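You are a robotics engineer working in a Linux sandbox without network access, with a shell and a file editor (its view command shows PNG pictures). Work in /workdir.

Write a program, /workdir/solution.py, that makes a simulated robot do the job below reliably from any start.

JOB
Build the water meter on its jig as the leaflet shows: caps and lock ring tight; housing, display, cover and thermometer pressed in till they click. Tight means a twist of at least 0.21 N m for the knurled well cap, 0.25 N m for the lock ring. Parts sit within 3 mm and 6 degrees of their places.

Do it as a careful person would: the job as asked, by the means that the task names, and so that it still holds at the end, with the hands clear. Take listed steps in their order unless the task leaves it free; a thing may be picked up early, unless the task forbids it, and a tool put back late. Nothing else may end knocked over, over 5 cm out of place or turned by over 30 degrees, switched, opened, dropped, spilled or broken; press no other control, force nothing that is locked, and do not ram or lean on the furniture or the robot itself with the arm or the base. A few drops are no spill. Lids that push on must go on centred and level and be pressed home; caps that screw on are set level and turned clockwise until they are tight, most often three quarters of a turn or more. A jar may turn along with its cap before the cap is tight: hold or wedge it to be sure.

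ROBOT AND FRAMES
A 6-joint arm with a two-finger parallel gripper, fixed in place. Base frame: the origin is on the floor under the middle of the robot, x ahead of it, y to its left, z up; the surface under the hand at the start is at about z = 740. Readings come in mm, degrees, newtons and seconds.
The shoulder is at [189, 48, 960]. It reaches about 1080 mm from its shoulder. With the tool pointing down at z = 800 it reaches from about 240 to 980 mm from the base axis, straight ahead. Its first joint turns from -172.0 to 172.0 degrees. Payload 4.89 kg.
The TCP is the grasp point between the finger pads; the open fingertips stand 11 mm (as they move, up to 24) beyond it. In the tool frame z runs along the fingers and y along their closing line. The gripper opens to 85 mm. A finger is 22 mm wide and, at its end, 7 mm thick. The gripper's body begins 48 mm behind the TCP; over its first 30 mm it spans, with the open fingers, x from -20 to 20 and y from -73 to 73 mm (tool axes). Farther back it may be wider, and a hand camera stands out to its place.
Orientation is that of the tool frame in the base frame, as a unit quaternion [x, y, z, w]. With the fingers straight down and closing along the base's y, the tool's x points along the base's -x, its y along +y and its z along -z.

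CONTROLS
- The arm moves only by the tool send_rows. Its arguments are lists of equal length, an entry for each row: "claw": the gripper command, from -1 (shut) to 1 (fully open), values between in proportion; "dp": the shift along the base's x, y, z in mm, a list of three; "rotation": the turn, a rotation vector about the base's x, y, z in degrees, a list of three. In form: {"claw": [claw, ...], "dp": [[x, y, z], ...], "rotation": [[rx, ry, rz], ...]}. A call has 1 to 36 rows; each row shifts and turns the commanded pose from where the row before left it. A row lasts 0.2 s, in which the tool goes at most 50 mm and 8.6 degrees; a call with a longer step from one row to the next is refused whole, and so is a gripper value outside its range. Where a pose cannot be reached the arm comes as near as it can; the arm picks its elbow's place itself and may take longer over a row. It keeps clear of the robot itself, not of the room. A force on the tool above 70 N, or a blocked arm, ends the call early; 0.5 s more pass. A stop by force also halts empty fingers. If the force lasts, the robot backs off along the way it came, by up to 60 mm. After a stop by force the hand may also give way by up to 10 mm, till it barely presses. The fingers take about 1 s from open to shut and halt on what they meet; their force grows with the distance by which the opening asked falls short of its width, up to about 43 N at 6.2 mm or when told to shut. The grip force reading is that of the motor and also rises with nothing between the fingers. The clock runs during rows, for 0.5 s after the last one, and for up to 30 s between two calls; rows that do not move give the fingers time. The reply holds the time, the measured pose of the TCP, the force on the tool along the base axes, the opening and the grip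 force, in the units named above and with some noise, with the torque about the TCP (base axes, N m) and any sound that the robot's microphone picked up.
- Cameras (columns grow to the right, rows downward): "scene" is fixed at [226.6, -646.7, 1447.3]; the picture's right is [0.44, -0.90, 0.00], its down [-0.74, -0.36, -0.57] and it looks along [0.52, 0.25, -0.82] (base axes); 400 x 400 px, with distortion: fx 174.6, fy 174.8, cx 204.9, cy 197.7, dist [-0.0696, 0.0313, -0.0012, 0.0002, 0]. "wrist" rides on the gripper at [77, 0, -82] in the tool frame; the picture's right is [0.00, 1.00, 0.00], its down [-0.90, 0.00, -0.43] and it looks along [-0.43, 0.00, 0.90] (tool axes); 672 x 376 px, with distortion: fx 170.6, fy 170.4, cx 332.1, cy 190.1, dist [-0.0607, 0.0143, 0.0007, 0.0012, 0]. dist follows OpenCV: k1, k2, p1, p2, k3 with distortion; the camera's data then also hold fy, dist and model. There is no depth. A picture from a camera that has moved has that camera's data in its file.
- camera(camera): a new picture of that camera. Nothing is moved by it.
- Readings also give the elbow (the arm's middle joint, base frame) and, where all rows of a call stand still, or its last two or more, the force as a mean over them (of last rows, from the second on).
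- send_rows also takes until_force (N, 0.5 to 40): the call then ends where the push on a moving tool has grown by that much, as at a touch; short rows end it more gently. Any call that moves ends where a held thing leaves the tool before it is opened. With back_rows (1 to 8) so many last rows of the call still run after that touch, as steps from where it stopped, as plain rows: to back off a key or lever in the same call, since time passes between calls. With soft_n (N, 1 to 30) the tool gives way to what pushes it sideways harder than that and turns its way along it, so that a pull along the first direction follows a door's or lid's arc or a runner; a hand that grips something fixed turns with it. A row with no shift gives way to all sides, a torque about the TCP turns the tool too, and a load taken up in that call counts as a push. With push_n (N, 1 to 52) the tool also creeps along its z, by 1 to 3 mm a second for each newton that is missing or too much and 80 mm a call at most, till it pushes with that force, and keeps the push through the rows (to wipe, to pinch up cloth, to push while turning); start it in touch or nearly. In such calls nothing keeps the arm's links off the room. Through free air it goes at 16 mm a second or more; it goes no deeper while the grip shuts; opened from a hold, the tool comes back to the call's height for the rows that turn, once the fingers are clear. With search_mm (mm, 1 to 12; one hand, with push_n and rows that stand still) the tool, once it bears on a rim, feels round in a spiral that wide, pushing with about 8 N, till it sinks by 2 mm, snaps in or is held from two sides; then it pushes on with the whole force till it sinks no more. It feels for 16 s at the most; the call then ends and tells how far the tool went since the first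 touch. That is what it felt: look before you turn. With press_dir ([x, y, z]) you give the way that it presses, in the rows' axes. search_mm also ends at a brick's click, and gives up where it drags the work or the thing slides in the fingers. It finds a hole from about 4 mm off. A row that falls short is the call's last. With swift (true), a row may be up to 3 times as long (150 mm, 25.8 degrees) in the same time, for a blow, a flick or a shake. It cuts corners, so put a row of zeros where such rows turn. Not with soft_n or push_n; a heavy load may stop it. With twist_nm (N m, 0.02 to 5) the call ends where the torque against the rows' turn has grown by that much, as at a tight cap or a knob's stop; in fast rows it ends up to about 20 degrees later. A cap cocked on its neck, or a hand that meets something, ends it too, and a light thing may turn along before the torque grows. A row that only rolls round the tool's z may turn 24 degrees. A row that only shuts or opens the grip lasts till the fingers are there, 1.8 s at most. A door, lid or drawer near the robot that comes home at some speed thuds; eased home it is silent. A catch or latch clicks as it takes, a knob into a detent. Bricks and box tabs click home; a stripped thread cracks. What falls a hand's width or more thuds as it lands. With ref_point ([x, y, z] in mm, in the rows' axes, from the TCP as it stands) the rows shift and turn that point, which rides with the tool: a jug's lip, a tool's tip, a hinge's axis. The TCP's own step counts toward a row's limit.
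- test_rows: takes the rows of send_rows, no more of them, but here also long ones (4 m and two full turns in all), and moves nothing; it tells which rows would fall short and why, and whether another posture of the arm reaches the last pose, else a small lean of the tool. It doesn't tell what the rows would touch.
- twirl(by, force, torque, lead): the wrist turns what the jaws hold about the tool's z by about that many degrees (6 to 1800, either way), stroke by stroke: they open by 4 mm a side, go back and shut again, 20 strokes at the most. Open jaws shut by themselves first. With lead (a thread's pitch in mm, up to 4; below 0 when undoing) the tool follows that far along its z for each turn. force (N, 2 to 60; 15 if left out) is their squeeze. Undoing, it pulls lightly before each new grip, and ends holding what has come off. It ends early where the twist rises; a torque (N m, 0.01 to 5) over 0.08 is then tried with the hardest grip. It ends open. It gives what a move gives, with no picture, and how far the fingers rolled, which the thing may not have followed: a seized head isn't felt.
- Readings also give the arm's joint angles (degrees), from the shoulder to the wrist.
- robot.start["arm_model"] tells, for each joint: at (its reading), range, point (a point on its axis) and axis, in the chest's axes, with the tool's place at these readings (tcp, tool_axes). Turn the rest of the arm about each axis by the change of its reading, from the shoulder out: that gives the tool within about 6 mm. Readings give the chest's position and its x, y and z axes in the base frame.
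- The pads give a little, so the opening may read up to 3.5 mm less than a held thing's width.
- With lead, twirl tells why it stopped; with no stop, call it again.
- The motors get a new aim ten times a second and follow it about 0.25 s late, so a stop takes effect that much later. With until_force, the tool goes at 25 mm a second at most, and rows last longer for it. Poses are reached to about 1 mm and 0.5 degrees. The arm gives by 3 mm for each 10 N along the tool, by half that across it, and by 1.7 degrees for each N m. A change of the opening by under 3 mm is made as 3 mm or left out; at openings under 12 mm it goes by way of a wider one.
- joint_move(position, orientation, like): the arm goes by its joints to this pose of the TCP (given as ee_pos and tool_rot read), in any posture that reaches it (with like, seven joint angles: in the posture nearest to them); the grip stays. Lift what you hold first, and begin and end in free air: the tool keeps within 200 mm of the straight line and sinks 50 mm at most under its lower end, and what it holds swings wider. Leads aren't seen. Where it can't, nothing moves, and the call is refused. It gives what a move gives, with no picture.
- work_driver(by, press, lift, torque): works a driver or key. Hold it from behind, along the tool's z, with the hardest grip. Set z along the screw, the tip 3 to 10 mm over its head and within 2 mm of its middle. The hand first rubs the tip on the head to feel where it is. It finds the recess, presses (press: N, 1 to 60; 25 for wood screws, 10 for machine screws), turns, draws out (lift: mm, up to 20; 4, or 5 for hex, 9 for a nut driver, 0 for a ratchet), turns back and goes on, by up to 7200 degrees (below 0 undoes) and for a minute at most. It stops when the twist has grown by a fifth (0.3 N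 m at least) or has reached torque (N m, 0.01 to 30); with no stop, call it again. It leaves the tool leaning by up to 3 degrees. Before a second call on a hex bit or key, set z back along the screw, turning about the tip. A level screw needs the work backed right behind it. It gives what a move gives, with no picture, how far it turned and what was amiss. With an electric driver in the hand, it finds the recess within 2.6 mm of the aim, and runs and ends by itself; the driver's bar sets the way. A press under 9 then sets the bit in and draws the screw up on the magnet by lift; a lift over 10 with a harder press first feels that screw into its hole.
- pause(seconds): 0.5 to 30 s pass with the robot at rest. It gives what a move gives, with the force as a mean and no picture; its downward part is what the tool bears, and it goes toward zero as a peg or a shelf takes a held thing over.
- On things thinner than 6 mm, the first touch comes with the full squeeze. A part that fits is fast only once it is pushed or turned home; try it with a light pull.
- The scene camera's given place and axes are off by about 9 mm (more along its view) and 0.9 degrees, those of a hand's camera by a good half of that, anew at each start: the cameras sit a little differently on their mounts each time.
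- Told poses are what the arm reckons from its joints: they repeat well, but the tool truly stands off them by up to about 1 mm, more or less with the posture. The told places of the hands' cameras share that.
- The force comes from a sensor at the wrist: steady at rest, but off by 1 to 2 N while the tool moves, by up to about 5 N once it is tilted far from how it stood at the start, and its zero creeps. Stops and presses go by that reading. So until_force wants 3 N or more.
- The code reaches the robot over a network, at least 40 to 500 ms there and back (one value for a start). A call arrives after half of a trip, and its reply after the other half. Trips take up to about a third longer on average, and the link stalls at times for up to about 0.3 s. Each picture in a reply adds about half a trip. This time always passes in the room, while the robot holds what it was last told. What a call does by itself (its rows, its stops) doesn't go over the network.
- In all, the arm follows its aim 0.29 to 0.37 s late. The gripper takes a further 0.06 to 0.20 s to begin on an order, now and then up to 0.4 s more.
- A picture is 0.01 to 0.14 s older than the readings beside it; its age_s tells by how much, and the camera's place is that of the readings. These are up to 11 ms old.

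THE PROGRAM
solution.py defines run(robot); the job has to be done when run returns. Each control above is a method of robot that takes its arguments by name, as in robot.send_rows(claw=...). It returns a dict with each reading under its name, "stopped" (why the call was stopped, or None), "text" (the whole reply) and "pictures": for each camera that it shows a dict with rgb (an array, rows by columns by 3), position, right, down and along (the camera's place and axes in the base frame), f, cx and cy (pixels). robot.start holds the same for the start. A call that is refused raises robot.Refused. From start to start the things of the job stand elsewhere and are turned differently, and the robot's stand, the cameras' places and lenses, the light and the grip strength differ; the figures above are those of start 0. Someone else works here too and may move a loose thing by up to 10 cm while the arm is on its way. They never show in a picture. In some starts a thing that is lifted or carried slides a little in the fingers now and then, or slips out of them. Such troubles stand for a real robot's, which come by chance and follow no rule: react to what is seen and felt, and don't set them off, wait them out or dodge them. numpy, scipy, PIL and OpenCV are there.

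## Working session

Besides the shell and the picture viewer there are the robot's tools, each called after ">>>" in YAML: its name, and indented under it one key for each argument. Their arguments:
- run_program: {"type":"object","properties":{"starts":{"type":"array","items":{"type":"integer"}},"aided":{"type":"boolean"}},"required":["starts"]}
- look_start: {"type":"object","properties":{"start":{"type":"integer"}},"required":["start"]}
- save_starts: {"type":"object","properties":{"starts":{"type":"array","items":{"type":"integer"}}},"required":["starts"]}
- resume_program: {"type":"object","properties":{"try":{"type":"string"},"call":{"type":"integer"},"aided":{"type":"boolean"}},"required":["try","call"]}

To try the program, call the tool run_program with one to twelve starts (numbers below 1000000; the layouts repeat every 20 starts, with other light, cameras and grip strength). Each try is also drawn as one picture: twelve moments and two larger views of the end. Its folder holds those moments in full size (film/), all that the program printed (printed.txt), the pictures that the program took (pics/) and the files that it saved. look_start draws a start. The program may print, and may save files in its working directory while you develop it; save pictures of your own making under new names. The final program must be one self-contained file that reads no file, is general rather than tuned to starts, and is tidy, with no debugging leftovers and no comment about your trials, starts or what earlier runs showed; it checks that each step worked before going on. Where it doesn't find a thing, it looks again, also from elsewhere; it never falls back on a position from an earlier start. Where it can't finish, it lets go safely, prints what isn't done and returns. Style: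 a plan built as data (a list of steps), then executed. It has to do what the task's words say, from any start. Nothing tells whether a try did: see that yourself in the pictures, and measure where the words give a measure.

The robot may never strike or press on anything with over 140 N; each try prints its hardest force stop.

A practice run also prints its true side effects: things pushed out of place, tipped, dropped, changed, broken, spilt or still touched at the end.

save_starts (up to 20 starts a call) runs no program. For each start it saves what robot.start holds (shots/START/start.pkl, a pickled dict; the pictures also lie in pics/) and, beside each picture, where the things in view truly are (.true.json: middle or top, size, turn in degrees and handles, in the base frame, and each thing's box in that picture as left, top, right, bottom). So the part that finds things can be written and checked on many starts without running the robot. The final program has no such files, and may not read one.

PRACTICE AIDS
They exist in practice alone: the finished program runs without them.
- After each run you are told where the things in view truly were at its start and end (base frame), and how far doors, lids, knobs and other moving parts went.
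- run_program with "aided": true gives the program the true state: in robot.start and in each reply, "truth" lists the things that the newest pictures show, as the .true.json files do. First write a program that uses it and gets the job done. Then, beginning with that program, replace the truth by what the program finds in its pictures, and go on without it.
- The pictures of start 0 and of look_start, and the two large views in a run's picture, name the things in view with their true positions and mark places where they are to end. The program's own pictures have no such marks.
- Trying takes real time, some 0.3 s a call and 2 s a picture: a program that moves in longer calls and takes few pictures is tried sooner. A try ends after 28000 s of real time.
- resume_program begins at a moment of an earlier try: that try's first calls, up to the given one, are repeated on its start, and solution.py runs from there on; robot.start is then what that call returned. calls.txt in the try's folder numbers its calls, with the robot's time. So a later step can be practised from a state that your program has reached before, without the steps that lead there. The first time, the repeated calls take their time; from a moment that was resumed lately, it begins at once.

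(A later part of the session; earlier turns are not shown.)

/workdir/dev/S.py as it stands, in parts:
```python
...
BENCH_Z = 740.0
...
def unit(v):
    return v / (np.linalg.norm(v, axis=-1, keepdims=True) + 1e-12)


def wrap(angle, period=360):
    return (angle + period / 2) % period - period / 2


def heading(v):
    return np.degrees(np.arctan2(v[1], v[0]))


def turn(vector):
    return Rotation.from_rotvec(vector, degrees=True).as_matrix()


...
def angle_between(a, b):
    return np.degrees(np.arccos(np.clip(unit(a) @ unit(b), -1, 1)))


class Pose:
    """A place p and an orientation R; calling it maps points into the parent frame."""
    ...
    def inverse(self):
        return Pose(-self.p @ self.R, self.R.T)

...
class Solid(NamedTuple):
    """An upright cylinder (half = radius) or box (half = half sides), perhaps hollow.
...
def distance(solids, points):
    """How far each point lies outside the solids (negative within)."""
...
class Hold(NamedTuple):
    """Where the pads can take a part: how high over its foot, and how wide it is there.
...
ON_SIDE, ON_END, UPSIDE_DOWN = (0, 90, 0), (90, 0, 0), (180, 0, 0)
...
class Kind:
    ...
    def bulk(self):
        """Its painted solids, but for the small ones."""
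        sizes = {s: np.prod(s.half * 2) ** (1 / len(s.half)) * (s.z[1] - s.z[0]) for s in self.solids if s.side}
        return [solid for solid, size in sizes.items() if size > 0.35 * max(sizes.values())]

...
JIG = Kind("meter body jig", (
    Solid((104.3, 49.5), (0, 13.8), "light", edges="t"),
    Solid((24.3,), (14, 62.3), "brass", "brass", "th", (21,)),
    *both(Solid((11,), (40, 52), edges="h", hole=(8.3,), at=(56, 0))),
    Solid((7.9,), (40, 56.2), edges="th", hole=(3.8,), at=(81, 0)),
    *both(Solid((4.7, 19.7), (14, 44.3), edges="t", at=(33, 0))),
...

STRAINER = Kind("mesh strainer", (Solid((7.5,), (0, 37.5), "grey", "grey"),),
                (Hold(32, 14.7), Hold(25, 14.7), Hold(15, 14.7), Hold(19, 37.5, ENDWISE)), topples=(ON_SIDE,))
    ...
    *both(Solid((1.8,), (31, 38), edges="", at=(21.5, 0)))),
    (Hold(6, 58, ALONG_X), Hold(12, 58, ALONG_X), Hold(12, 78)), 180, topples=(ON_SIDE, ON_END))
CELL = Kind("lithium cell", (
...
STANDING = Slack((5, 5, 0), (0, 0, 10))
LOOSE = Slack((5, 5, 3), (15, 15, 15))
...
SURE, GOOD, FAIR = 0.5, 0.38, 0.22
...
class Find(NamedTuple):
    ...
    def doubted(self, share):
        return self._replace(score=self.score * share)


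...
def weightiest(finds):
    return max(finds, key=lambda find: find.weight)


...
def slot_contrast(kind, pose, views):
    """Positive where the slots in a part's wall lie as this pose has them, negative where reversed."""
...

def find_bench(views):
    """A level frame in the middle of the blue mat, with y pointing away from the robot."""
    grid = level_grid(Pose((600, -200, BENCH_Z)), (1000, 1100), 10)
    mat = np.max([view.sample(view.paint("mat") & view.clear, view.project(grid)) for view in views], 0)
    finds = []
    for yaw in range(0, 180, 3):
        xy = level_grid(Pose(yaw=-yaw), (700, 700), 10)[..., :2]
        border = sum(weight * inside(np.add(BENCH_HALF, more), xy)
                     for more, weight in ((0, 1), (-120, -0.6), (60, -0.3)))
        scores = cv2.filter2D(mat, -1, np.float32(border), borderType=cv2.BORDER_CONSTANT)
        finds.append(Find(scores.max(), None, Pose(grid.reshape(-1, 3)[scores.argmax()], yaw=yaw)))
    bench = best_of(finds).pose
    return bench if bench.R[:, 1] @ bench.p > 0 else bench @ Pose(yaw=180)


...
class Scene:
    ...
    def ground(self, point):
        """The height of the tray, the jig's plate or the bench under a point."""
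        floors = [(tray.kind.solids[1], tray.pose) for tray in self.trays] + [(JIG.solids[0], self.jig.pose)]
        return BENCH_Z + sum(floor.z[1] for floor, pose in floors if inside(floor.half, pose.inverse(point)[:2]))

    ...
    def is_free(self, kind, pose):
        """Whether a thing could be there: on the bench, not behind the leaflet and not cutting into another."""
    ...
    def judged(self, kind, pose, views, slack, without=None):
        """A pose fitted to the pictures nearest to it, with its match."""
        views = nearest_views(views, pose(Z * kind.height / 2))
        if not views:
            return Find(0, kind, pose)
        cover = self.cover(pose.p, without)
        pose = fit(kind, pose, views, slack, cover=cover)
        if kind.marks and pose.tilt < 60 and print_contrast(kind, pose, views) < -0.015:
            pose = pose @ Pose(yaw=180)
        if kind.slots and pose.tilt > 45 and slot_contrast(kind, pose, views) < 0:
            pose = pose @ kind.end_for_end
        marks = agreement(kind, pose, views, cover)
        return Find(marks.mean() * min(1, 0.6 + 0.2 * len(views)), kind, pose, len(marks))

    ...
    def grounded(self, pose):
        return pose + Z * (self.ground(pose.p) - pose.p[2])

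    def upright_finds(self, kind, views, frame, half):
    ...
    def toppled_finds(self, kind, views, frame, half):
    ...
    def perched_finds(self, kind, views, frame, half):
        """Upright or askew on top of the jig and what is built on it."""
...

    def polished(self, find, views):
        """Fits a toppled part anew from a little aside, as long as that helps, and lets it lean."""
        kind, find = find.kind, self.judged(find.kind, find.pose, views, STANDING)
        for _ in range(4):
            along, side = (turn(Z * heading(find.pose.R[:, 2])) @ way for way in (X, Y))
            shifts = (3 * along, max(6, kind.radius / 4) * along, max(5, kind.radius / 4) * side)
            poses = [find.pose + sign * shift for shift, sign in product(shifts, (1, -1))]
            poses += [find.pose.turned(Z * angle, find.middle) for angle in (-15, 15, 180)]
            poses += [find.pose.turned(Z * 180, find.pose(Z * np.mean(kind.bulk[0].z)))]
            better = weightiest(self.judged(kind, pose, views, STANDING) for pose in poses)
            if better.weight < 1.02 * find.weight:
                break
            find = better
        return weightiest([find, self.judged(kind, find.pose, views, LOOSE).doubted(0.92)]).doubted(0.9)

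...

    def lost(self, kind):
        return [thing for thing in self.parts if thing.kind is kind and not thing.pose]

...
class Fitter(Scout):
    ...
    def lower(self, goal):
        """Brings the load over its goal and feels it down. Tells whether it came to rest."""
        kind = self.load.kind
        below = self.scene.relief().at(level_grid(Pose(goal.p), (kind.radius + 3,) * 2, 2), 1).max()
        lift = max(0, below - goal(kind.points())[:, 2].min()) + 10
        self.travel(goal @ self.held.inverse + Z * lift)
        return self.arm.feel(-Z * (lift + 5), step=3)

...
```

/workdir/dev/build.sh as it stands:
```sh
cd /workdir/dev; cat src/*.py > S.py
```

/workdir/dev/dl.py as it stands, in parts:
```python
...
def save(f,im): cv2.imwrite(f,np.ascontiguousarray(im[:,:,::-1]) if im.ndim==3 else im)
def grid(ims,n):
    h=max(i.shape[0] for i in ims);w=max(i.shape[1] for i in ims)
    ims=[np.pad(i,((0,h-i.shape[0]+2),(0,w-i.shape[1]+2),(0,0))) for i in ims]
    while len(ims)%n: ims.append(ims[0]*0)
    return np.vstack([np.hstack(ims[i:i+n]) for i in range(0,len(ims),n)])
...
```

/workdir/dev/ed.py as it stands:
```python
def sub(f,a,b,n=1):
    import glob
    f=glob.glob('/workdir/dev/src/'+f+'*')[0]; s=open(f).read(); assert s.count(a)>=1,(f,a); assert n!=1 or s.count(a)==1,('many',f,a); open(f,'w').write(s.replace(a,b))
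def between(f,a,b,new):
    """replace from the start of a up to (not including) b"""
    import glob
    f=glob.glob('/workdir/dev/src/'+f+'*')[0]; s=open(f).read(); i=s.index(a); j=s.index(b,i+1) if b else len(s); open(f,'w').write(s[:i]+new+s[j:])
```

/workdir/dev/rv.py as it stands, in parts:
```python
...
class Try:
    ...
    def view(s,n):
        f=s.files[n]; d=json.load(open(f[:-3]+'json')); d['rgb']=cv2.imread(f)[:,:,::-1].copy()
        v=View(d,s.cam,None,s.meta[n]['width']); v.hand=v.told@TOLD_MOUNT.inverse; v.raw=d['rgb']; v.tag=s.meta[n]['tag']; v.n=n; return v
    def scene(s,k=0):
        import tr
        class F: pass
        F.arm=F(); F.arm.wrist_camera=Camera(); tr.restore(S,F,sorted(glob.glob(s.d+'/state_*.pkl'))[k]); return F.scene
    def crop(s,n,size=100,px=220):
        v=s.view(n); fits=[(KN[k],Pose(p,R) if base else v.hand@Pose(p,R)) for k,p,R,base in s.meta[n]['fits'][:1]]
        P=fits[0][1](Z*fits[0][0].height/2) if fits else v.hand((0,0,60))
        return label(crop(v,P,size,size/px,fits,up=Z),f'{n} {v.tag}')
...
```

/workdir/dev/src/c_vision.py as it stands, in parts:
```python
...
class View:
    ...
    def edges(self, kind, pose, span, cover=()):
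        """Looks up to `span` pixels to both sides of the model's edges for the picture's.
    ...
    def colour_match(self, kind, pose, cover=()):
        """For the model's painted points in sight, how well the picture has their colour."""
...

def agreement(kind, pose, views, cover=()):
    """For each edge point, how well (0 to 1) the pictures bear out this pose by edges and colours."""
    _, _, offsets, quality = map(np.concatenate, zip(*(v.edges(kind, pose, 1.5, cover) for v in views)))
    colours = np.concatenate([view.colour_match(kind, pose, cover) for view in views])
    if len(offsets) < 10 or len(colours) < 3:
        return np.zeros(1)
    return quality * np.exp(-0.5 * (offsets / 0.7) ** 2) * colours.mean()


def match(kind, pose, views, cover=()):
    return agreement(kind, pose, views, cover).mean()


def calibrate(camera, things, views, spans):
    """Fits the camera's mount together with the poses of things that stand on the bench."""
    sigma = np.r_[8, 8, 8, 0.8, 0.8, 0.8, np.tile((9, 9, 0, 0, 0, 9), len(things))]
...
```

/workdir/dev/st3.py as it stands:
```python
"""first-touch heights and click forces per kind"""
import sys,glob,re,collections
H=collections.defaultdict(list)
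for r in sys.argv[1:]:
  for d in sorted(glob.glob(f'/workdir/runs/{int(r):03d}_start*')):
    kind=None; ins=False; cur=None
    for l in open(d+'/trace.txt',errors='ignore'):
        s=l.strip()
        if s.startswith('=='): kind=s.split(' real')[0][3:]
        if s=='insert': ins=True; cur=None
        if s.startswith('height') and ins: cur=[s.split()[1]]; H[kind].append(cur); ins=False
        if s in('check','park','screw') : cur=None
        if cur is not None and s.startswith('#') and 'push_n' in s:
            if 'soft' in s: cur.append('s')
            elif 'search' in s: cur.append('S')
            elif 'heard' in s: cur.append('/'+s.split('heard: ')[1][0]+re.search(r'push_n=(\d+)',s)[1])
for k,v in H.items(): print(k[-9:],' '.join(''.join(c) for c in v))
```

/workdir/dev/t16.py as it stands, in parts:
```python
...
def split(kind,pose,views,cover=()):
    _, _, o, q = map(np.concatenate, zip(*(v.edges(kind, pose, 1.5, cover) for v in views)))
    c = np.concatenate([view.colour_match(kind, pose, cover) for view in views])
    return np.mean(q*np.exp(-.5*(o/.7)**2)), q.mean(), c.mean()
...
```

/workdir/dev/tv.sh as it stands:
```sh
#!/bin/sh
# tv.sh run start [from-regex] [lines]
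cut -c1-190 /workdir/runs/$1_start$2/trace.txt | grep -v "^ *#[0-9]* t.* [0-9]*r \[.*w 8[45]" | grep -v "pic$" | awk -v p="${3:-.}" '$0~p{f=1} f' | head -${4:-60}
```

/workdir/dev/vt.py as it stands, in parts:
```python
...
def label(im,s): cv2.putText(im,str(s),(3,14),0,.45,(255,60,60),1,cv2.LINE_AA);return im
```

```bash
cd /workdir/dev; sh tv.sh 019 157 "^== display" 50 | cut -c1-170 | tail -40; echo; sh tv.sh 019 156 "^== display" 75 | cut -c1-170 | tail -66; python3 st3.py 19 17 2>&1 | tail -30 | cut -c1-220
```

```text
 insert
  lower
   #549 t1467.4 3r [ 253.6 -156.6   91.2] F [ 0.6  2.  -0.7] Tz 0.0 w 30.0 q -20 
   #550 t1471.3 15r [ -0.7   0.  164.7] F [ 0.3  1.6 -0.7] Tz 0.03 w 30.0 q -89 
   #551 t1472.6 2r [ -0.4  -0.1 162.8] F [ 0.4  1.7 -0.4] Tz 0.03 w 30.0 q -89 
   #552 t1474.6 8r until_force=4 [ -0.2   0.4 151.3] F [0.7 2.  1.1] Tz 0.02 w 30.0 q -89 STOP row 6: the force on the tool changed by as much as 
  height 7.5
 click
  #553 t1476.1 3r [ -0.2   0.4 151.3] F [0.8 1.7 0.3] Tz 0.03 w 30.0 q -89 
  #554 t1478.6 8r push_n=13.6 [ -0.2   0.5 151.3] F [-0.8  3.5 12.4] Tz -0.05 w 30.0 q -89 
  #555 t1481.1 8r push_n=21.6 [  0.3   1.1 151.3] F [-2.   2.1 20.9] Tz 0.04 w 30.0 q -90 
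  #556 t1483.6 8r push_n=27.6 [  0.4   1.3 151.2] F [-2.8  3.2 26.4] Tz -0.01 w 30.0 q -89 
  #557 t1486.1 8r push_n=33.6 [  0.4   1.4 151. ] F [-3.8  5.5 36. ] Tz 0.01 w 30.0 q -89 
  #558 t1488.6 8r push_n=1.6 [ -0.6   0.  151.4] F [0.6 2.1 0.9] Tz 0.02 w 30.0 q -89 
  #559 t1490.5 3r [ -0.5   0.3 150.1] F [1.  2.  0.2] Tz 0.03 w 39.6 q -89 
  #560 t1492.0 2r [ -0.6   0.3 177.2] F [ 0.8  1.5 -0.1] Tz 0.01 w 39.6 q -89 
  #561 t1493.2 2r [  0.6  -0.2 177. ] F [ 0.7  1.6 -0.3] Tz 0.0 w 21.6 q -89 
  #562 t1494.6 2r [ -0.    0.1 171.9] F [0.6 1.6 0.2] Tz 0.02 w 21.6 q -89 
  #563 t1497.5 11r until_force=4 [ -0.2   0.2 155.2] F [0.7 1.9 0.8] Tz 0.04 w 21.6 q -89 STOP row 11: the force on the tool changed by as much as
  #564 t1500.0 8r push_n=25.2 [ -0.2   0.6 154.1] F [-0.7  5.8 24.2] Tz 0.02 w 21.9 q -89 
  #565 t1502.5 8r push_n=35.2 [ -0.2   0.6 153.7] F [-4.7  6.3 35.8] Tz -0.02 w 21.9 q -89 
  #566 t1505.0 8r push_n=45.2 [ -0.2   0.7 153.4] F [-5.8  7.5 44.5] Tz -0.03 w 21.9 q -89 
  #567 t1507.5 8r push_n=52 [ -0.2   0.7 153.3] F [-6.2  8.4 51.8] Tz -0.04 w 21.9 q -89 
  #568 t1510.0 8r push_n=2.2 [ -0.2  -0.6 155. ] F [0.7 1.4 0.6] Tz 0.02 w 20.7 q -89 
 check
  #569 t1511.4 3r [ -0.2  -0.4 200.2] F [ 0.9  1.6 -0.4] Tz 0.01 w 22.5 q -89 STOP row 3: the held thing left the tool; the commanded 
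  !! the arm was stopped (stopped in row 3: the held thing left the tool; the commanded pose is now the measured one)
 click
  #570 t1512.8 2r [ -0.2  -0.3 200. ] F [0.9 1.6 0.1] Tz 0.0 w 22.5 q -89 
  #571 t1514.1 2r [ -0.1   0.1 172.6] F [0.6 1.7 0.1] Tz 0.03 w 22.5 q -89 
  #572 t1516.3 11r until_force=4 [  0.    0.2 163.3] F [0.3 0.9 3.9] Tz 0.02 w 22.5 q -89 STOP row 7: the force on the tool changed by as much as 
  #573 t1518.8 8r push_n=25.1 [ -0.5   0.6 162.6] F [ 0.4  6.4 24.7] Tz 0.02 w 22.8 q -89 
  #574 t1521.3 8r push_n=35.1 [ -0.4   0.8 162.4] F [-0.5  7.6 34.8] Tz -0.02 w 23.1 q -89 
  #575 t1523.8 8r push_n=45.1 [ -0.5   1.  162.2] F [-1.1  8.7 44. ] Tz -0.05 w 23.7 q -89 
  #576 t1526.3 8r push_n=52 [ -0.2  -0.4 161.7] F [-4.5  9.7 52.2] Tz -0.04 w 24.3 q -89 
  #577 t1528.8 8r push_n=2.1 [ -0.6   0.1 162.9] F [1.2 2.8 3.1] Tz 0.02 w 22.5 q -89 
 check
  #578 t1530.3 3r [  0.4  -0.4 206.9] F [0.9 1.7 0.1] Tz 0.01 w 22.5 q -89 
  #579 pic TRUE [ -9.  -15.6][116. 143.] y-3 t159
  sight_in_seat -> <display block 0.07 [ -0.    0.1 123. ] y178 t0.9>

  #344 t831.9 3r [ 275.  -165.5   37.2] F [0.4 0.6 0.6] Tz -0.03 w 30.0 q -93 
 insert
  lower
   #345 t833.6 3r [ 275.4 -165.3   93.8] F [ 0.6  0.6 -0.2] Tz -0.05 w 30.0 q -93 
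   #346 t838.6 20r [ -0.   -0.9 167.6] F [ 0.3  0.8 -0.1] Tz -0.03 w 30.0 q 86 
   #347 t839.9 2r [  0.5   0.  165.6] F [ 0.6  0.2 -0.5] Tz -0.04 w 30.0 q 87 
   #348 t841.8 8r until_force=4 [  0.4   0.2 155.5] F [0.3 0.1 1.4] Tz -0.05 w 30.0 q 87 STOP row 6: the force on the tool changed by as much as 
  height 8.7
 click
  #349 t843.7 3r [  0.3   0.2 155.5] F [0.4 0.4 0.8] Tz -0.04 w 30.0 q 87 
  #350 t846.2 8r push_n=13.5 [  0.4   0.4 155.4] F [-1.6  2.  13.1] Tz -0.02 w 30.0 q 87 
  #351 t848.7 8r push_n=21.5 [  0.5   0.7 155.3] F [-2.4  3.1 21.3] Tz -0.01 w 30.0 q 87 
  #352 t851.3 8r push_n=27.5 [  1.1   0.8 154.2] F [-3.5  2.7 27.1] Tz -0.01 w 30.0 q 87 
  #353 t853.8 8r push_n=33.5 [  1.5   1.2 149.2] F [-5.2  1.7 27.8] Tz 0.07 w 30.0 q 86  heard: pop
  #354 t856.4 8r push_n=1.5 [  1.  -0. 149.] F [ 0.5 -0.1  1.2] Tz -0.02 w 30.0 q 87  heard: snap
  #355 t858.3 3r [  1.  -0. 149.] F [0.7 0.3 0.4] Tz -0.03 w 43.5 q 87 
 check
  #356 t859.8 3r [  0.8  -0.2 193.5] F [ 1.2  0.1 -0.2] Tz -0.06 w 43.5 q 87 
  #357 pic TRUE [-0.2 -0.8][113. 141.] y0 t16
  sight_in_seat -> <display block 0.45 [  0.2  -0.1 119.3] y-0 t0.9>
  look_round
   #359 pic TRUE [-0.2 -0.8][113. 141.] y0 t16
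   #361 pic TRUE [-0.2 -0.8][113. 141.] y0 t16
   #363 pic TRUE [-0.2 -0.8][113. 141.] y0 t16
  sight_in_seat -> <display block 0.41 [ -0.6  -0.7 122.2] y-1 t3.4>
  !! it does not sit right
 click
 check
  #365 pic TRUE [-0.2 -0.8][113. 141.] y0 t16
  sight_in_seat -> <display block 0.53 [  0.9  -0.4 123.8] y-1 t3.1>
  look_round
   #367 pic TRUE [-0.2 -0.8][113. 141.] y0 t16
   #369 pic TRUE [-0.2 -0.8][113. 141.] y0 t16
   #371 pic TRUE [-0.2 -0.8][113. 141.] y0 t16
  sight_in_seat -> <display block 0.45 [ -1.1  -0.6 121.9] y-1 t6.6>
  !! it does not sit right
 plan -> c2.4 g0.0 w29.9 [lean7 yaw-91 +14]->[lean0 yaw-90 +10] False seat
 pick
  #372 t898.6 25r [  2.2  -1.7 183.3] F [ 0.9  0.  -0.3] Tz -0.03 w 43.5 q 85 
  #373 pic TRUE [-0.2 -0.8][113. 141.] y0 t16
  hover <display block 0.50 [ -2.5  -0.2 121.1] y-0 t9.6> moved [ 1.3  0.7 -0.8] print -0.002
  #374 t900.6 2r [  2.3  -0.8 167.1] F [ 0.5  0.3 -0.5] Tz -0.03 w 43.5 q 83 
  #375 t902.6 5r until_force=5 [  2.2  -0.7 150.3] F [ 0.5 -0.1 -0.5] Tz -0.03 w 43.5 q 83 
  #376 t904.6 3r [  2.2  -0.9 150.6] F [ 0.4  0.  -0.4] Tz -0.03 w 30.0 q 83 
 insert
  lower
   #377 t906.1 2r [  2.   -1.1 167.4] F [ 0.1  0.  -0.8] Tz -0.06 w 30.0 q 83 
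   #378 t907.6 3r [ -0.    0.2 165.9] F [ 0.4  0.2 -0.1] Tz -0.02 w 30.0 q 86 
   #379 t908.9 2r [  0.3   0.5 161.6] F [ 0.5  0.3 -0.1] Tz -0.03 w 30.0 q 86 
   #380 t910.8 8r until_force=4 [  0.2   0.7 153.9] F [0.8 0.3 0. ] Tz -0.02 w 30.0 q 86 STOP row 5: the force on the tool changed by as much as 
  height 10.4
  allow_for_slide
   #381 pic TRUE [ 1.9 -0.1][119. 141.] y0 t6
  slide? 2.9 held [-0.3  0.  29.9]
  #382 t914.8 12r push_n=5.9 soft_n=1 [ -0.    0.4 152.6] F [ 1.1 -0.2  5.3] Tz -0.03 w 30.0 q 86 
  allow_for_slide
   #383 pic TRUE [ 1.9 -0.1][118. 140.] y0 t6
  slide? 1.6 held [-0.3  0.  29.9]
  #384 t923.2 12r push_n=7.9 search_mm=4 [ -1.6  -1.7 153. ] F [ 2.5 -0.1  2.4] Tz -0.05 w 30.0 q 87 STOP row 12: it sank and bears again, or is held from tw stopped in r
  allow_for_slide
   #385 pic TRUE [ 0.5 -1.5][118. 140.] y0 t6
  slide? 2.0 held [-0.3  0.  29.9]
  #386 t927.0 12r push_n=5.9 soft_n=1 [ -1.5  -1.2 152.4] F [1.3 0.9 5. ] Tz -0.05 w 30.0 q 87 
 click
  #387 t928.7 3r [ -1.6  -1.5 152.4] F [ 2.4 -0.8  4.2] Tz -0.05 w 30.0 q 87 
  #388 t931.2 8r push_n=13.9 [ -1.3  -1.3 152. ] F [ 1.1  0.1 12.6] Tz -0.04 w 30.0 q 87 
 strainer -0.6 -0.4 0.0 -0.6 -0.6 24.5sS -0.3 -0.0 -0.3 -0.6 -0.7 -0.5 -0.6 24.8sS -0.5 -0.3 -0.3 -0.3
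cartridge -0.3 -0.4 4.9s -0.2 -0.3 -0.2 -0.4 -0.7 24.7s 0.5 2.9s 24.3s -0.7 -0.6 -0.4 -0.3 -0.2 0.3
 well cap 7.2 5.6 5.8 5.6 6.3 7.3 6.0 5.5 5.5 18.8sSs 18.7sSs 19.0sSs 5.6 5.6 5.9 5.8 5.8 19.0sSs 18.9sSs 19.0sSs 18.8sSs 18.8sSs 18.8sSs 5.7 5.9 8.6 5.7 5.8 5.9 5.8 6.0 5.7 5.4 5.9 5.7 5.5 6.1 6.1 5.7 5.8 5.7 5.8 5.7
g chamber 25.7sS 0.2 25.8sS 26.2sS -0.4 25.5sS -0.1 25.5sS -0.2 0.0 -0.1 -0.2 0.2 0.0 0.0 0.0
impeller -0.3 -0.2 -0.1 -0.4 -0.6 -0.4 31.6sS -0.4 -0.7 -0.4 -0.2 31.4sS -0.2 -0.2 -0.4 -0.2
bowl seal -0.3 -0.4 7.6s -0.6 -0.4 -0.5 -0.6 -0.8 -0.4 -0.4 -0.4 -0.4 -0.7 -0.2 -0.5 -0.4
ve magnet -0.1 -0.6 -0.2 -0.2 -0.3 -0.1 -0.3 -0.4 -0.1 -0.3 -0.5 -0.6 -0.4 -0.6 -0.3 -0.3
ling bell -0.6 -0.5 -0.3 -0.2 -0.2 -0.2 -0.3 1.4 -0.5 -0.4 -0.4 -0.1 -0.5 -0.1 -0.6 -0.1
lock ring 6.0 6.2 7.6s 5.9 6.5 6.1 6.1 5.8 6.2 6.7 6.0 6.2 6.0 6.2 5.9 6.0
ield ring -0.3 -0.3 -0.3 -0.3 0.8 -0.5 15.8s 14.9sS -0.5 -0.5 -0.3 6.8s -0.3 -0.6 -0.4 -0.5
d housing 11.4sS/s27 1.0/s33 1.5/s34 3.2s/s21 1.5/s32 1.1/s28 1.3/s33 11.6sS/s22 1.6/s33 1.2/s28 1.2/s25 1.4/s28 1.2/s33 1.4/s22 1.1/s34 1.4/s33
hium cell 0.1 10.6s -0.0 10.6s 10.8sS 11.3sS 10.4s 11.0s -0.1 -0.1 0.3 0.2 0.2 10.8s 10.6s 11.4s 10.4s -0.2 0.3 10.8sS 0.0 10.8s -0.1 0.2 0.3 11.7s 10.2s 11.5sS 10.6s 0.1 0.2
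uit board 0.3 -0.1 0.3 -0.2 4.8s -0.1 0.1 9.7sS -0.5 5.9s -0.2 -0.2 -0.1 -0.2 -0.3
lay block 7.9/s28 7.8/s21 7.8/s23 7.8/s21 7.6/s20 7.0/s22 8.7/p33/s1 10.4sSs/s33 7.5 7.5/s33 7.8/s29 7.3/s27 8.4/s27 8.1/s21 8.4/s28 7.8/s28
ermometer 7.9s/s27 -0.1/s22 7.5s/s21 0.8/s15 0.7/s27 0.4/s34 2.1/s14 0.3/s14 1.2/s22 -0.6 10.9s/s29 1.4/s13 0.6/s23
ead cover 1.1/s22 16.3s/s13 1.7/s22 1.4/s13 1.4/s19 1.1/s22 1.2/s22 1.3/s21 1.4/s22 1.3/s14 1.4/s13 1.6/s21 16.4sS/s22
```

```bash
cd /workdir/dev; cat > st4.py <<'E'
"""true seated poses of housing/board/display/cover and the fitted ones"""
from rv import *
for d in sorted(glob.glob('/workdir/runs/01[5679]_start*')+glob.glob('/workdir/runs/02*_start*')):
    run,s=d.split('/')[-1].split('_start')
    try: t=Try(run,s)
    except Exception: continue
    fr=Pose((*t.jig.p[:2],BENCH_Z),t.jig.R); out=[]
    for key,name in (('housing','head housing'),('board','meter circuit board'),('block','display block')):
        ns=[n for n,e in t.meta.items() if e['tag']==key+' check']
        if not ns: continue
        e=t.meta[ns[0]]; x=[x for x in e['truth'] if x['name']==name]
        if not x: continue
        x=x[0]; p=fr.inverse(x['centre']); f=fr.inverse(e['fits'][0][1]) if e['fits'] else np.zeros(3)
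        out.append(f"{key} {p[0]:4.1f} {p[1]:4.1f} y{wrap(x['yaw']+135):4.0f} t{x['tilt']} fit {f[0]:4.1f} {f[1]:4.1f}")
    if len(out)>1: print(run,s,*out,sep=' | ')
E
python3 st4.py; grep -il "" /dev/null; grep -h -i "display\|board" /workdir/runs/019_start157/printed.txt | head
```

```text
017 | 122 | housing  0.1  0.8 y   0 t0 fit -0.5  0.7 | board -0.6  0.1 y-180 t0 fit  0.3  0.6 | block  0.1  0.8 y   0 t0 fit -1.3  0.6
017 | 126 | housing -0.0  0.0 y-180 t0 fit -0.4  0.5 | board -0.0  0.0 y-180 t0 fit  0.8  0.7 | block -0.0  0.0 y   0 t0 fit -0.5  0.6
017 | 128 | housing  0.1 -0.3 y   0 t0 fit -0.1  1.2 | board  0.9  0.4 y-180 t0 fit  1.1  0.5 | block  1.6 -0.3 y   0 t0 fit -0.2  0.2
017 | 130 | housing -0.1 -0.8 y   0 t0 fit  0.7 -0.2 | board  0.6 -0.1 y-180 t0 fit  1.5 -0.5 | block  0.6 -0.1 y   0 t0 fit  0.6 -0.3
017 | 133 | housing -0.3  0.1 y   0 t0 fit -0.4 -0.3 | board -0.3  0.1 y-180 t0 fit  0.3 -0.6 | block -1.0 -0.6 y   0 t0 fit -0.0 -0.4
017 | 137 | housing -0.2  0.2 y-180 t0 fit  0.2 -0.0 | board -0.2  0.2 y-180 t0 fit  1.1 -0.5 | block -0.2  0.2 y   0 t0 fit  0.6 -0.1
019 | 140 | housing -0.4 -1.0 y   0 t0 fit  0.4 -0.7 | board  0.3 -0.3 y-180 t0 fit  1.6 -0.2 | block -0.4 -1.0 y   0 t0 fit  0.4 -0.5
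019 | 145 | housing -0.9  0.1 y-180 t0 fit  0.4  0.3 | board -0.9  0.1 y-180 t0 fit  0.4  0.9 | block -0.2  0.8 y   0 t0 fit -0.0  0.1
019 | 147 | housing -0.5 -0.0 y   0 t0 fit -0.5 -0.5 | board -0.5 -0.0 y-180 t0 fit -0.1 -0.8 | block -0.5 -0.0 y   0 t0 fit -0.1 -1.2
019 | 148 | housing  0.2 -0.2 y   0 t0 fit  0.3 -0.7 | board -0.5  0.5 y-180 t0 fit  0.6 -0.5 | block -0.5  0.5 y   0 t0 fit -0.4 -0.2
019 | 150 | housing -0.0  0.3 y   0 t0 fit  0.2  0.7 | board -0.0  0.3 y-180 t0 fit  1.7  0.3 | block -0.0  0.3 y   0 t0 fit -0.5  0.3
019 | 153 | housing  0.7  0.5 y  -1 t0 fit  0.6  0.7 | board -0.0 -0.3 y-180 t0 fit  0.9  0.5 | block  0.7  0.5 y   0 t0 fit  0.8  0.3
019 | 156 | housing  0.5 -0.1 y   0 t0 fit -0.7  0.1 | board  1.9 -0.1 y   0 t0 fit -0.6 -0.3 | block -0.2 -0.8 y   0 t16 fit  0.2 -0.1
019 | 157 | housing -0.5 -0.1 y-180 t0 fit  0.5 -0.2 | board -0.5 -1.5 y-180 t0 fit  1.5 -1.3 | block -9.0 -15.6 y  -3 t159 fit -0.0  0.1
019 | 159 | housing  0.4 -0.3 y-180 t0 fit  0.4  0.7 | board -0.3  0.4 y-180 t0 fit  1.4  1.2 | block -0.3 -1.0 y   0 t0 fit  0.4 -1.1
meter circuit board: it slipped out of the fingers
display block: no click was heard
display block: the arm was stopped (stopped in row 3: the held thing left the tool; the commanded pose is now the measured one)
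display block: no click was heard
display block: it does not sit right
display block: no click was heard
display block: it does not sit right
display block: no click was heard
display block: it is not in its seat
display block: it is not where it was
```

```bash
cd /workdir/runs; for d in 017_start1{22,26,28,30,33,37} 019_start1{40,45,47,48,50,53,59,56}; do echo -n "$d: "; awk '/^== display/{f=1} /^== plug/{f=0} f&&/ height/{h=1; printf "h%s ",$2} f&&h&&/^ *#[0-9]+ t/{s=$0; gsub(/[\[\]]/," ",s); n=split(s,a," "); for(i=1;i<=n;i++) if(a[i]=="F") printf "(%s,%s,%s F%s%s)",a[i-3],a[i-2],a[i-1],a[i+3],($0~/heard/?" "a[n]:"")} f&&/check/{h=0}' $d/trace.txt | cut -c1-420; echo; done; grep -B2 -A12 "pop" 019_start156/calls.txt | cut -c1-300 | head -30
```

```text
017_start122: h7.8 (-0.6,0.1,151.3 F1.5)(-0.3,0.8,149.3 F14.4)(-0.1,0.9,147.5 F21.9)(-0.1,0.6,143.1 F30.7 snap)(0.,0.5,143.2 F1.6)(0.,0.5,143.1 F0.9)

017_start126: h7.3 (0.6,0.6,154.9 F1.1)(0.5,0.6,152.9 F12.6)(0.2,0.9,150.8 F21.)(0.2,0.7,146.9 F28.6 snap)(0.7,0.4,147. F2.8)(0.5,0.4,146.3 F0.3)

017_start128: h8.4 (-0.5,0.3,156.7 F1.)(-0.4,0.1,155.1 F12.4)(-0.4,0.2,152.9 F20.9)(-0.5,0.3,148.5 F20.8 snap)(-0.5,-0.3,148.6 F0.4)(-0.3,-0.3,147.9 F0.2)

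017_start130: h8.1 (-0.1,0.6,151.4 F0.2)(-0.6,0.2,147.7 F13.2)(-0.6,0.2,143.5 F20.7 snap)(-0.6,0.2,143.6 F0.9)(0.5,-0.4,142.6 F0.)

017_start133: h8.4 (0.4,0.2,156.3 F1.3)(0.6,1.1,154.1 F14.)(0.4,0.9,152.1 F21.7)(0.4,0.9,147.9 F29.1 snap)(-0.1,0.,148.1 F3.4)(-0.2,0.,147. F0.8)

017_start137: h7.8 (0.1,0.4,151.3 F1.6)(0.1,0.5,149.3 F15.5)(-0.1,0.6,147.7 F22.4)(-0.,0.6,143.4 F30.3 snap)(-0.1,0.6,143.5 F1.5)(-0.,0.5,143.5 F1.3)

019_start140: h7.9 (-0.4,-0.5,155.9 F1.5)(0.1,0.4,153.5 F13.2)(0.,0.6,151.8 F23.6)(-0.2,0.4,147.7 F27.6 snap)(-0.2,-0.2,147.9 F0.5)(-0.2,-0.1,147.9 F0.3)

019_start145: h7.8 (0.9,0.3,154.9 F0.4)(0.6,0.6,152.9 F13.3)(0.7,0.7,147. F15.8 snap)(1.2,0.1,146.9 F2.7)(1.3,0.2,145.9 F0.9)

019_start147: h7.8 (0.5,-0.2,155.3 F2.3)(0.4,0.3,152.3 F13.3)(0.,0.5,147.9 F24.4 snap)(0.,-0.2,148. F3.3)(0.1,-0.5,146.7 F1.4)

019_start148: h7.8 (-0.4,-0.,155.5 F0.8)(-0.2,0.3,153.4 F13.3)(-0.5,0.3,147.6 F21.7 snap)(-0.4,0.3,147.7 F0.2)(-0.4,0.4,146.6 F0.1)

019_start150: h7.6 (-0.1,-0.1,151.1 F1.1)(-0.,0.3,147.7 F12.3)(0.1,0.3,143.7 F20.6 snap)(-0.2,-0.1,143.7 F1.4)(-0.1,-0.3,142.4 F-1.3)

019_start153: h7.0 (0.5,-0.2,154.5 F1.3)(0.4,0.3,151.6 F13.9)(0.6,0.3,147.1 F22.8 snap)(0.5,-0.,147.1 F3.2)(0.5,-0.,146. F0.7)

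019_start159: h7.5 (0.1,-0.6,152. F1.2)(-0.,0.3,150.4 F14.8)(-0.4,0.4,149.5 F21.4)(-0.4,0.4,148. F27.3)(-0.7,0.6,143.6 F33.1 snap)(-0.4,-0.3,143.7 F0.9)(-0.4,-0.2,143.8 F0.6)

019_start156: h8.7 (0.3,0.2,155.5 F0.8)(0.4,0.4,155.4 F13.1)(0.5,0.7,155.3 F21.3)(1.1,0.8,154.2 F27.1)(1.5,1.2,149.2 F27.8 pop)(1.,-0.,149. F1.2 snap)(1.,-0.,149. F0.4)h10.4 (-0.,0.4,152.6 F5.3)(-1.6,-1.7,153. F2.4)(-1.5,-1.2,152.4 F5.)(-1.6,-1.5,152.4 F4.2)(-1.3,-1.3,152. F12.6)(-0.7,-1.2,150.3 F21.)(-0.9,-1.2,147.1 F27.2)(-1.2,-1.,144.9 F31.8 snap)(-0.9,-1.2,145.2 F0.6)(-1.4,-2.3,145. F0.8)
```

```bash
cd /workdir/dev; python3 - <<'E'
from ed import *
# models
sub('b_','''(Solid((7.5,), (0, 37.5), "grey", "grey"),),''','''(Solid((7.5,), (0, 37.5), "pale", "steel"),),''')
sub('b_','''Hold(12, 78)), 180, topples=(ON_SIDE, ON_END))''','''Hold(12, 78)), 180, topples=(ON_SIDE, ON_END, (151, 0, 0)))''')
# agreement
between('c_','def agreement(','def match(','''def agreement(kind, pose, views, cover=()):
    """For each edge point, how well (0 to 1) the pictures bear out this pose by edges and colours.

    All of them count for less if the model's ends don't show, as on a mere stripe of its colour.
    """
    _, slopes, offsets, quality = map(np.concatenate, zip(*(v.edges(kind, pose, 1.5, cover) for v in views)))
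    colours = np.concatenate([view.colour_match(kind, pose, cover) for view in views])
    if len(offsets) < 10 or len(colours) < 3:
        return np.zeros(1)
    marks = quality * np.exp(-0.5 * (offsets / 0.7) ** 2) + 1e-6
    ends = np.average(marks, weights=(unit(slopes) @ pose.R[:, 2]) ** 2 + 1e-6)
    return marks * colours.mean() * min(1, 1.6 * ends / marks.mean())


''')
# scene
sub('d_','''        if kind.slots and pose.tilt > 45 and slot_contrast(kind, pose, views) < 0:
            pose = pose @ kind.end_for_end
''','')
sub('d_','''def find_bench(views):''','''def right_end_up(find, views):
    turned = find.kind.slots and slot_contrast(find.kind, find.pose, views) < 0
    return find._replace(pose=find.pose @ find.kind.end_for_end) if turned else find


def slid(find):
    """Poses next to that of a lying part: shifted along and across it, and turned on the ground."""
    kind, pose = find.kind, find.pose
    along, side = (turn(Z * heading(pose.R[:, 2])) @ way for way in (X, Y))
    shifts = (3 * along, max(6, kind.radius / 4) * along, max(5, kind.radius / 4) * side)
    return [*(pose + sign * shift for shift, sign in product(shifts, (1, -1))),
            *(pose.turned(Z * angle, find.middle) for angle in (-15, 15, 180)),
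            pose.turned(Z * 180, pose(Z * np.mean(kind.bulk[0].z)))]


def tipped(find):
    """Poses next to that of a part: tipped to each side, and higher or lower."""
    return [*(find.pose.turned(12 * way, find.middle) for way in (X, -X, Y, -Y)),
            *(find.pose + Z * rise for rise in (-4, 4))]


def find_bench(views):''')
between('d_','    def polished(','    def lost(self','''    def improved(self, find, views, neighbours, slack, without=None):
        """Fits a part anew from neighbouring poses, for as long as that helps."""
        find = self.judged(find.kind, find.pose, views, slack, without)
        for _ in range(4):
            better = weightiest(self.judged(find.kind, pose, views, slack, without) for pose in neighbours(find))
            if better.weight < 1.02 * find.weight:
                break
            find = better
        return find

    def or_leaning(self, find, views):
        """The find, or the same part leaning on something if the pictures clearly prefer that."""
        if find.score < FAIR / 3:
            return find
        leaning = self.improved(find, views, tipped, LOOSE)
        angle = angle_between(leaning.pose.R[:, 2], find.pose.R[:, 2])
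        return weightiest([find, leaning.doubted(0.85)]) if angle > 3 or leaning.score > 1.5 * find.score else find

    def best_apart(self, finds):
        """Of the finds that are possible, the weightiest at each spot; the best of these first."""
        finds = [find for find in finds if self.is_free(find.kind, find.pose)]
        return sorted((find for find in finds if find is weightiest(
            rival for rival in finds if np.linalg.norm(rival.middle - find.middle) < 13)), key=lambda f: -f.score)

    def inspect(self, kind, place, views):
        """How the part lies at each spot near that place where close pictures may show one."""
        frame, half = Pose((*place[:2], BENCH_Z), self.frame.R), (36 + kind.radius,) * 2
        finds = list(self.upright_finds(kind, views, frame, half)) if kind.stands else []
        if distance(JIG.solids[1:], self.jig.pose.inverse(np.r_[place[:2], BENCH_Z + 30])) < 45:
            finds += self.perched_finds(kind, views, frame, half)
        toppled = sorted(self.toppled_finds(kind, views, frame, half), key=lambda find: -find.score)
        finds += [self.improved(find, views, slid, STANDING).doubted(0.9) for find in toppled[:4]]
        for find in finds[:] if UPSIDE_DOWN in kind.topples else ():
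            if find.score > FAIR and abs(find.pose.R[2, 2]) > 0.98:
                spot = self.grounded(Pose(find.middle, yaw=find.pose.yaw))
                poses = [spot @ kind.end_for_end] + [spot] * kind.stands
                finds += [self.judged(kind, pose, views, STANDING) for pose in poses]
        finds += [self.or_leaning(find, views) for find in self.best_apart(finds)[:2]]
        return [right_end_up(find, views) for find in self.best_apart(dict.fromkeys(finds))]

''')
E
sh build.sh; cat > t42.py <<'E'
"""inspect on given look_round triples: t42.py run:start:KIND:n ..."""
from rv import *
import time
ims=[]
for a in sys.argv[1:]:
    r,s,name,n=a.split(':'); n=int(n); k=getattr(S,name); t=Try(r,s)
    st=sorted(glob.glob(t.d+'/state_*.pkl')); i=max(i for i,f in enumerate(st) if int(f[-8:-4])<=n); sc=t.scene(i)
    sc.parts=[p for p in sc.parts if p.kind is not k or p.seated]
    ns=[m for m in t.meta if m>=n][:3]; V=[t.view(m) for m in ns]; P=V[1].pose.p+sc.frame.R@np.array([0,65,0]); t0=time.time()
    F=sc.inspect(k,P,V); T=[x for x in t.meta[ns[1]]['truth'] if x['name']==k.name]
    print(a,'true',[(sc.frame.inverse(x['centre']).round().tolist(),x['tilt']) for x in T],*[f'| {f.score:.2f} {sc.frame.inverse(f.middle).round()} t{f.pose.tilt:.0f}' for f in F[:3]],f'{time.time()-t0:.0f}s')
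    if F: ims+=[label(crop(v,F[0].middle,130,130/200,[(k,F[0].pose)],up=Z),f'{s} {n}') for v in V]
dl.save('a.png',dl.grid(ims,6))
E
python3 t42.py 19:157:BOARD:434 19:157:BOARD:440 19:157:BOARD:447 19:157:BOARD:453 19:157:BOARD:486 19:156:DISPLAY:359
```

```text
19:157:BOARD:434 true [([93.0, -75.0, 13.0], 17)] | 0.43 [ 94. -75.  13.] t17 | 0.09 [ 70. -76.  20.] t0 | 0.09 [ 86. -83.   6.] t0 11s
19:157:BOARD:440 true [([93.0, -75.0, 13.0], 17)] | 0.43 [ 94. -75.  13.] t17 | 0.16 [112. -72.  13.] t17 | 0.09 [ 54. -77.  20.] t0 4s
19:157:BOARD:447 true [([93.0, -75.0, 13.0], 17)] | 0.44 [ 94. -75.  13.] t17 | 0.09 [ 55. -76.  15.] t4 | 0.08 [132. -67.  20.] t0 4s
19:157:BOARD:453 true [([93.0, -75.0, 13.0], 17)] | 0.48 [ 95. -75.  13.] t17 | 0.10 [118. -71.  20.] t0 | 0.08 [113. -71.   6.] t0 6s
19:157:BOARD:486 true [([93.0, -75.0, 13.0], 17)] | 0.43 [ 95. -75.  13.] t16 | 0.16 [112. -72.  13.] t15 | 0.09 [ 54. -77.  20.] t0 5s
19:156:DISPLAY:359 true [([-0.0, -1.0, 127.0], 16)] | 0.41 [-44. -47.  29.] t90 | 0.34 [-36. -33.  28.] t7 | 0.26 [  5.  -1. 133.] t3 34s
```

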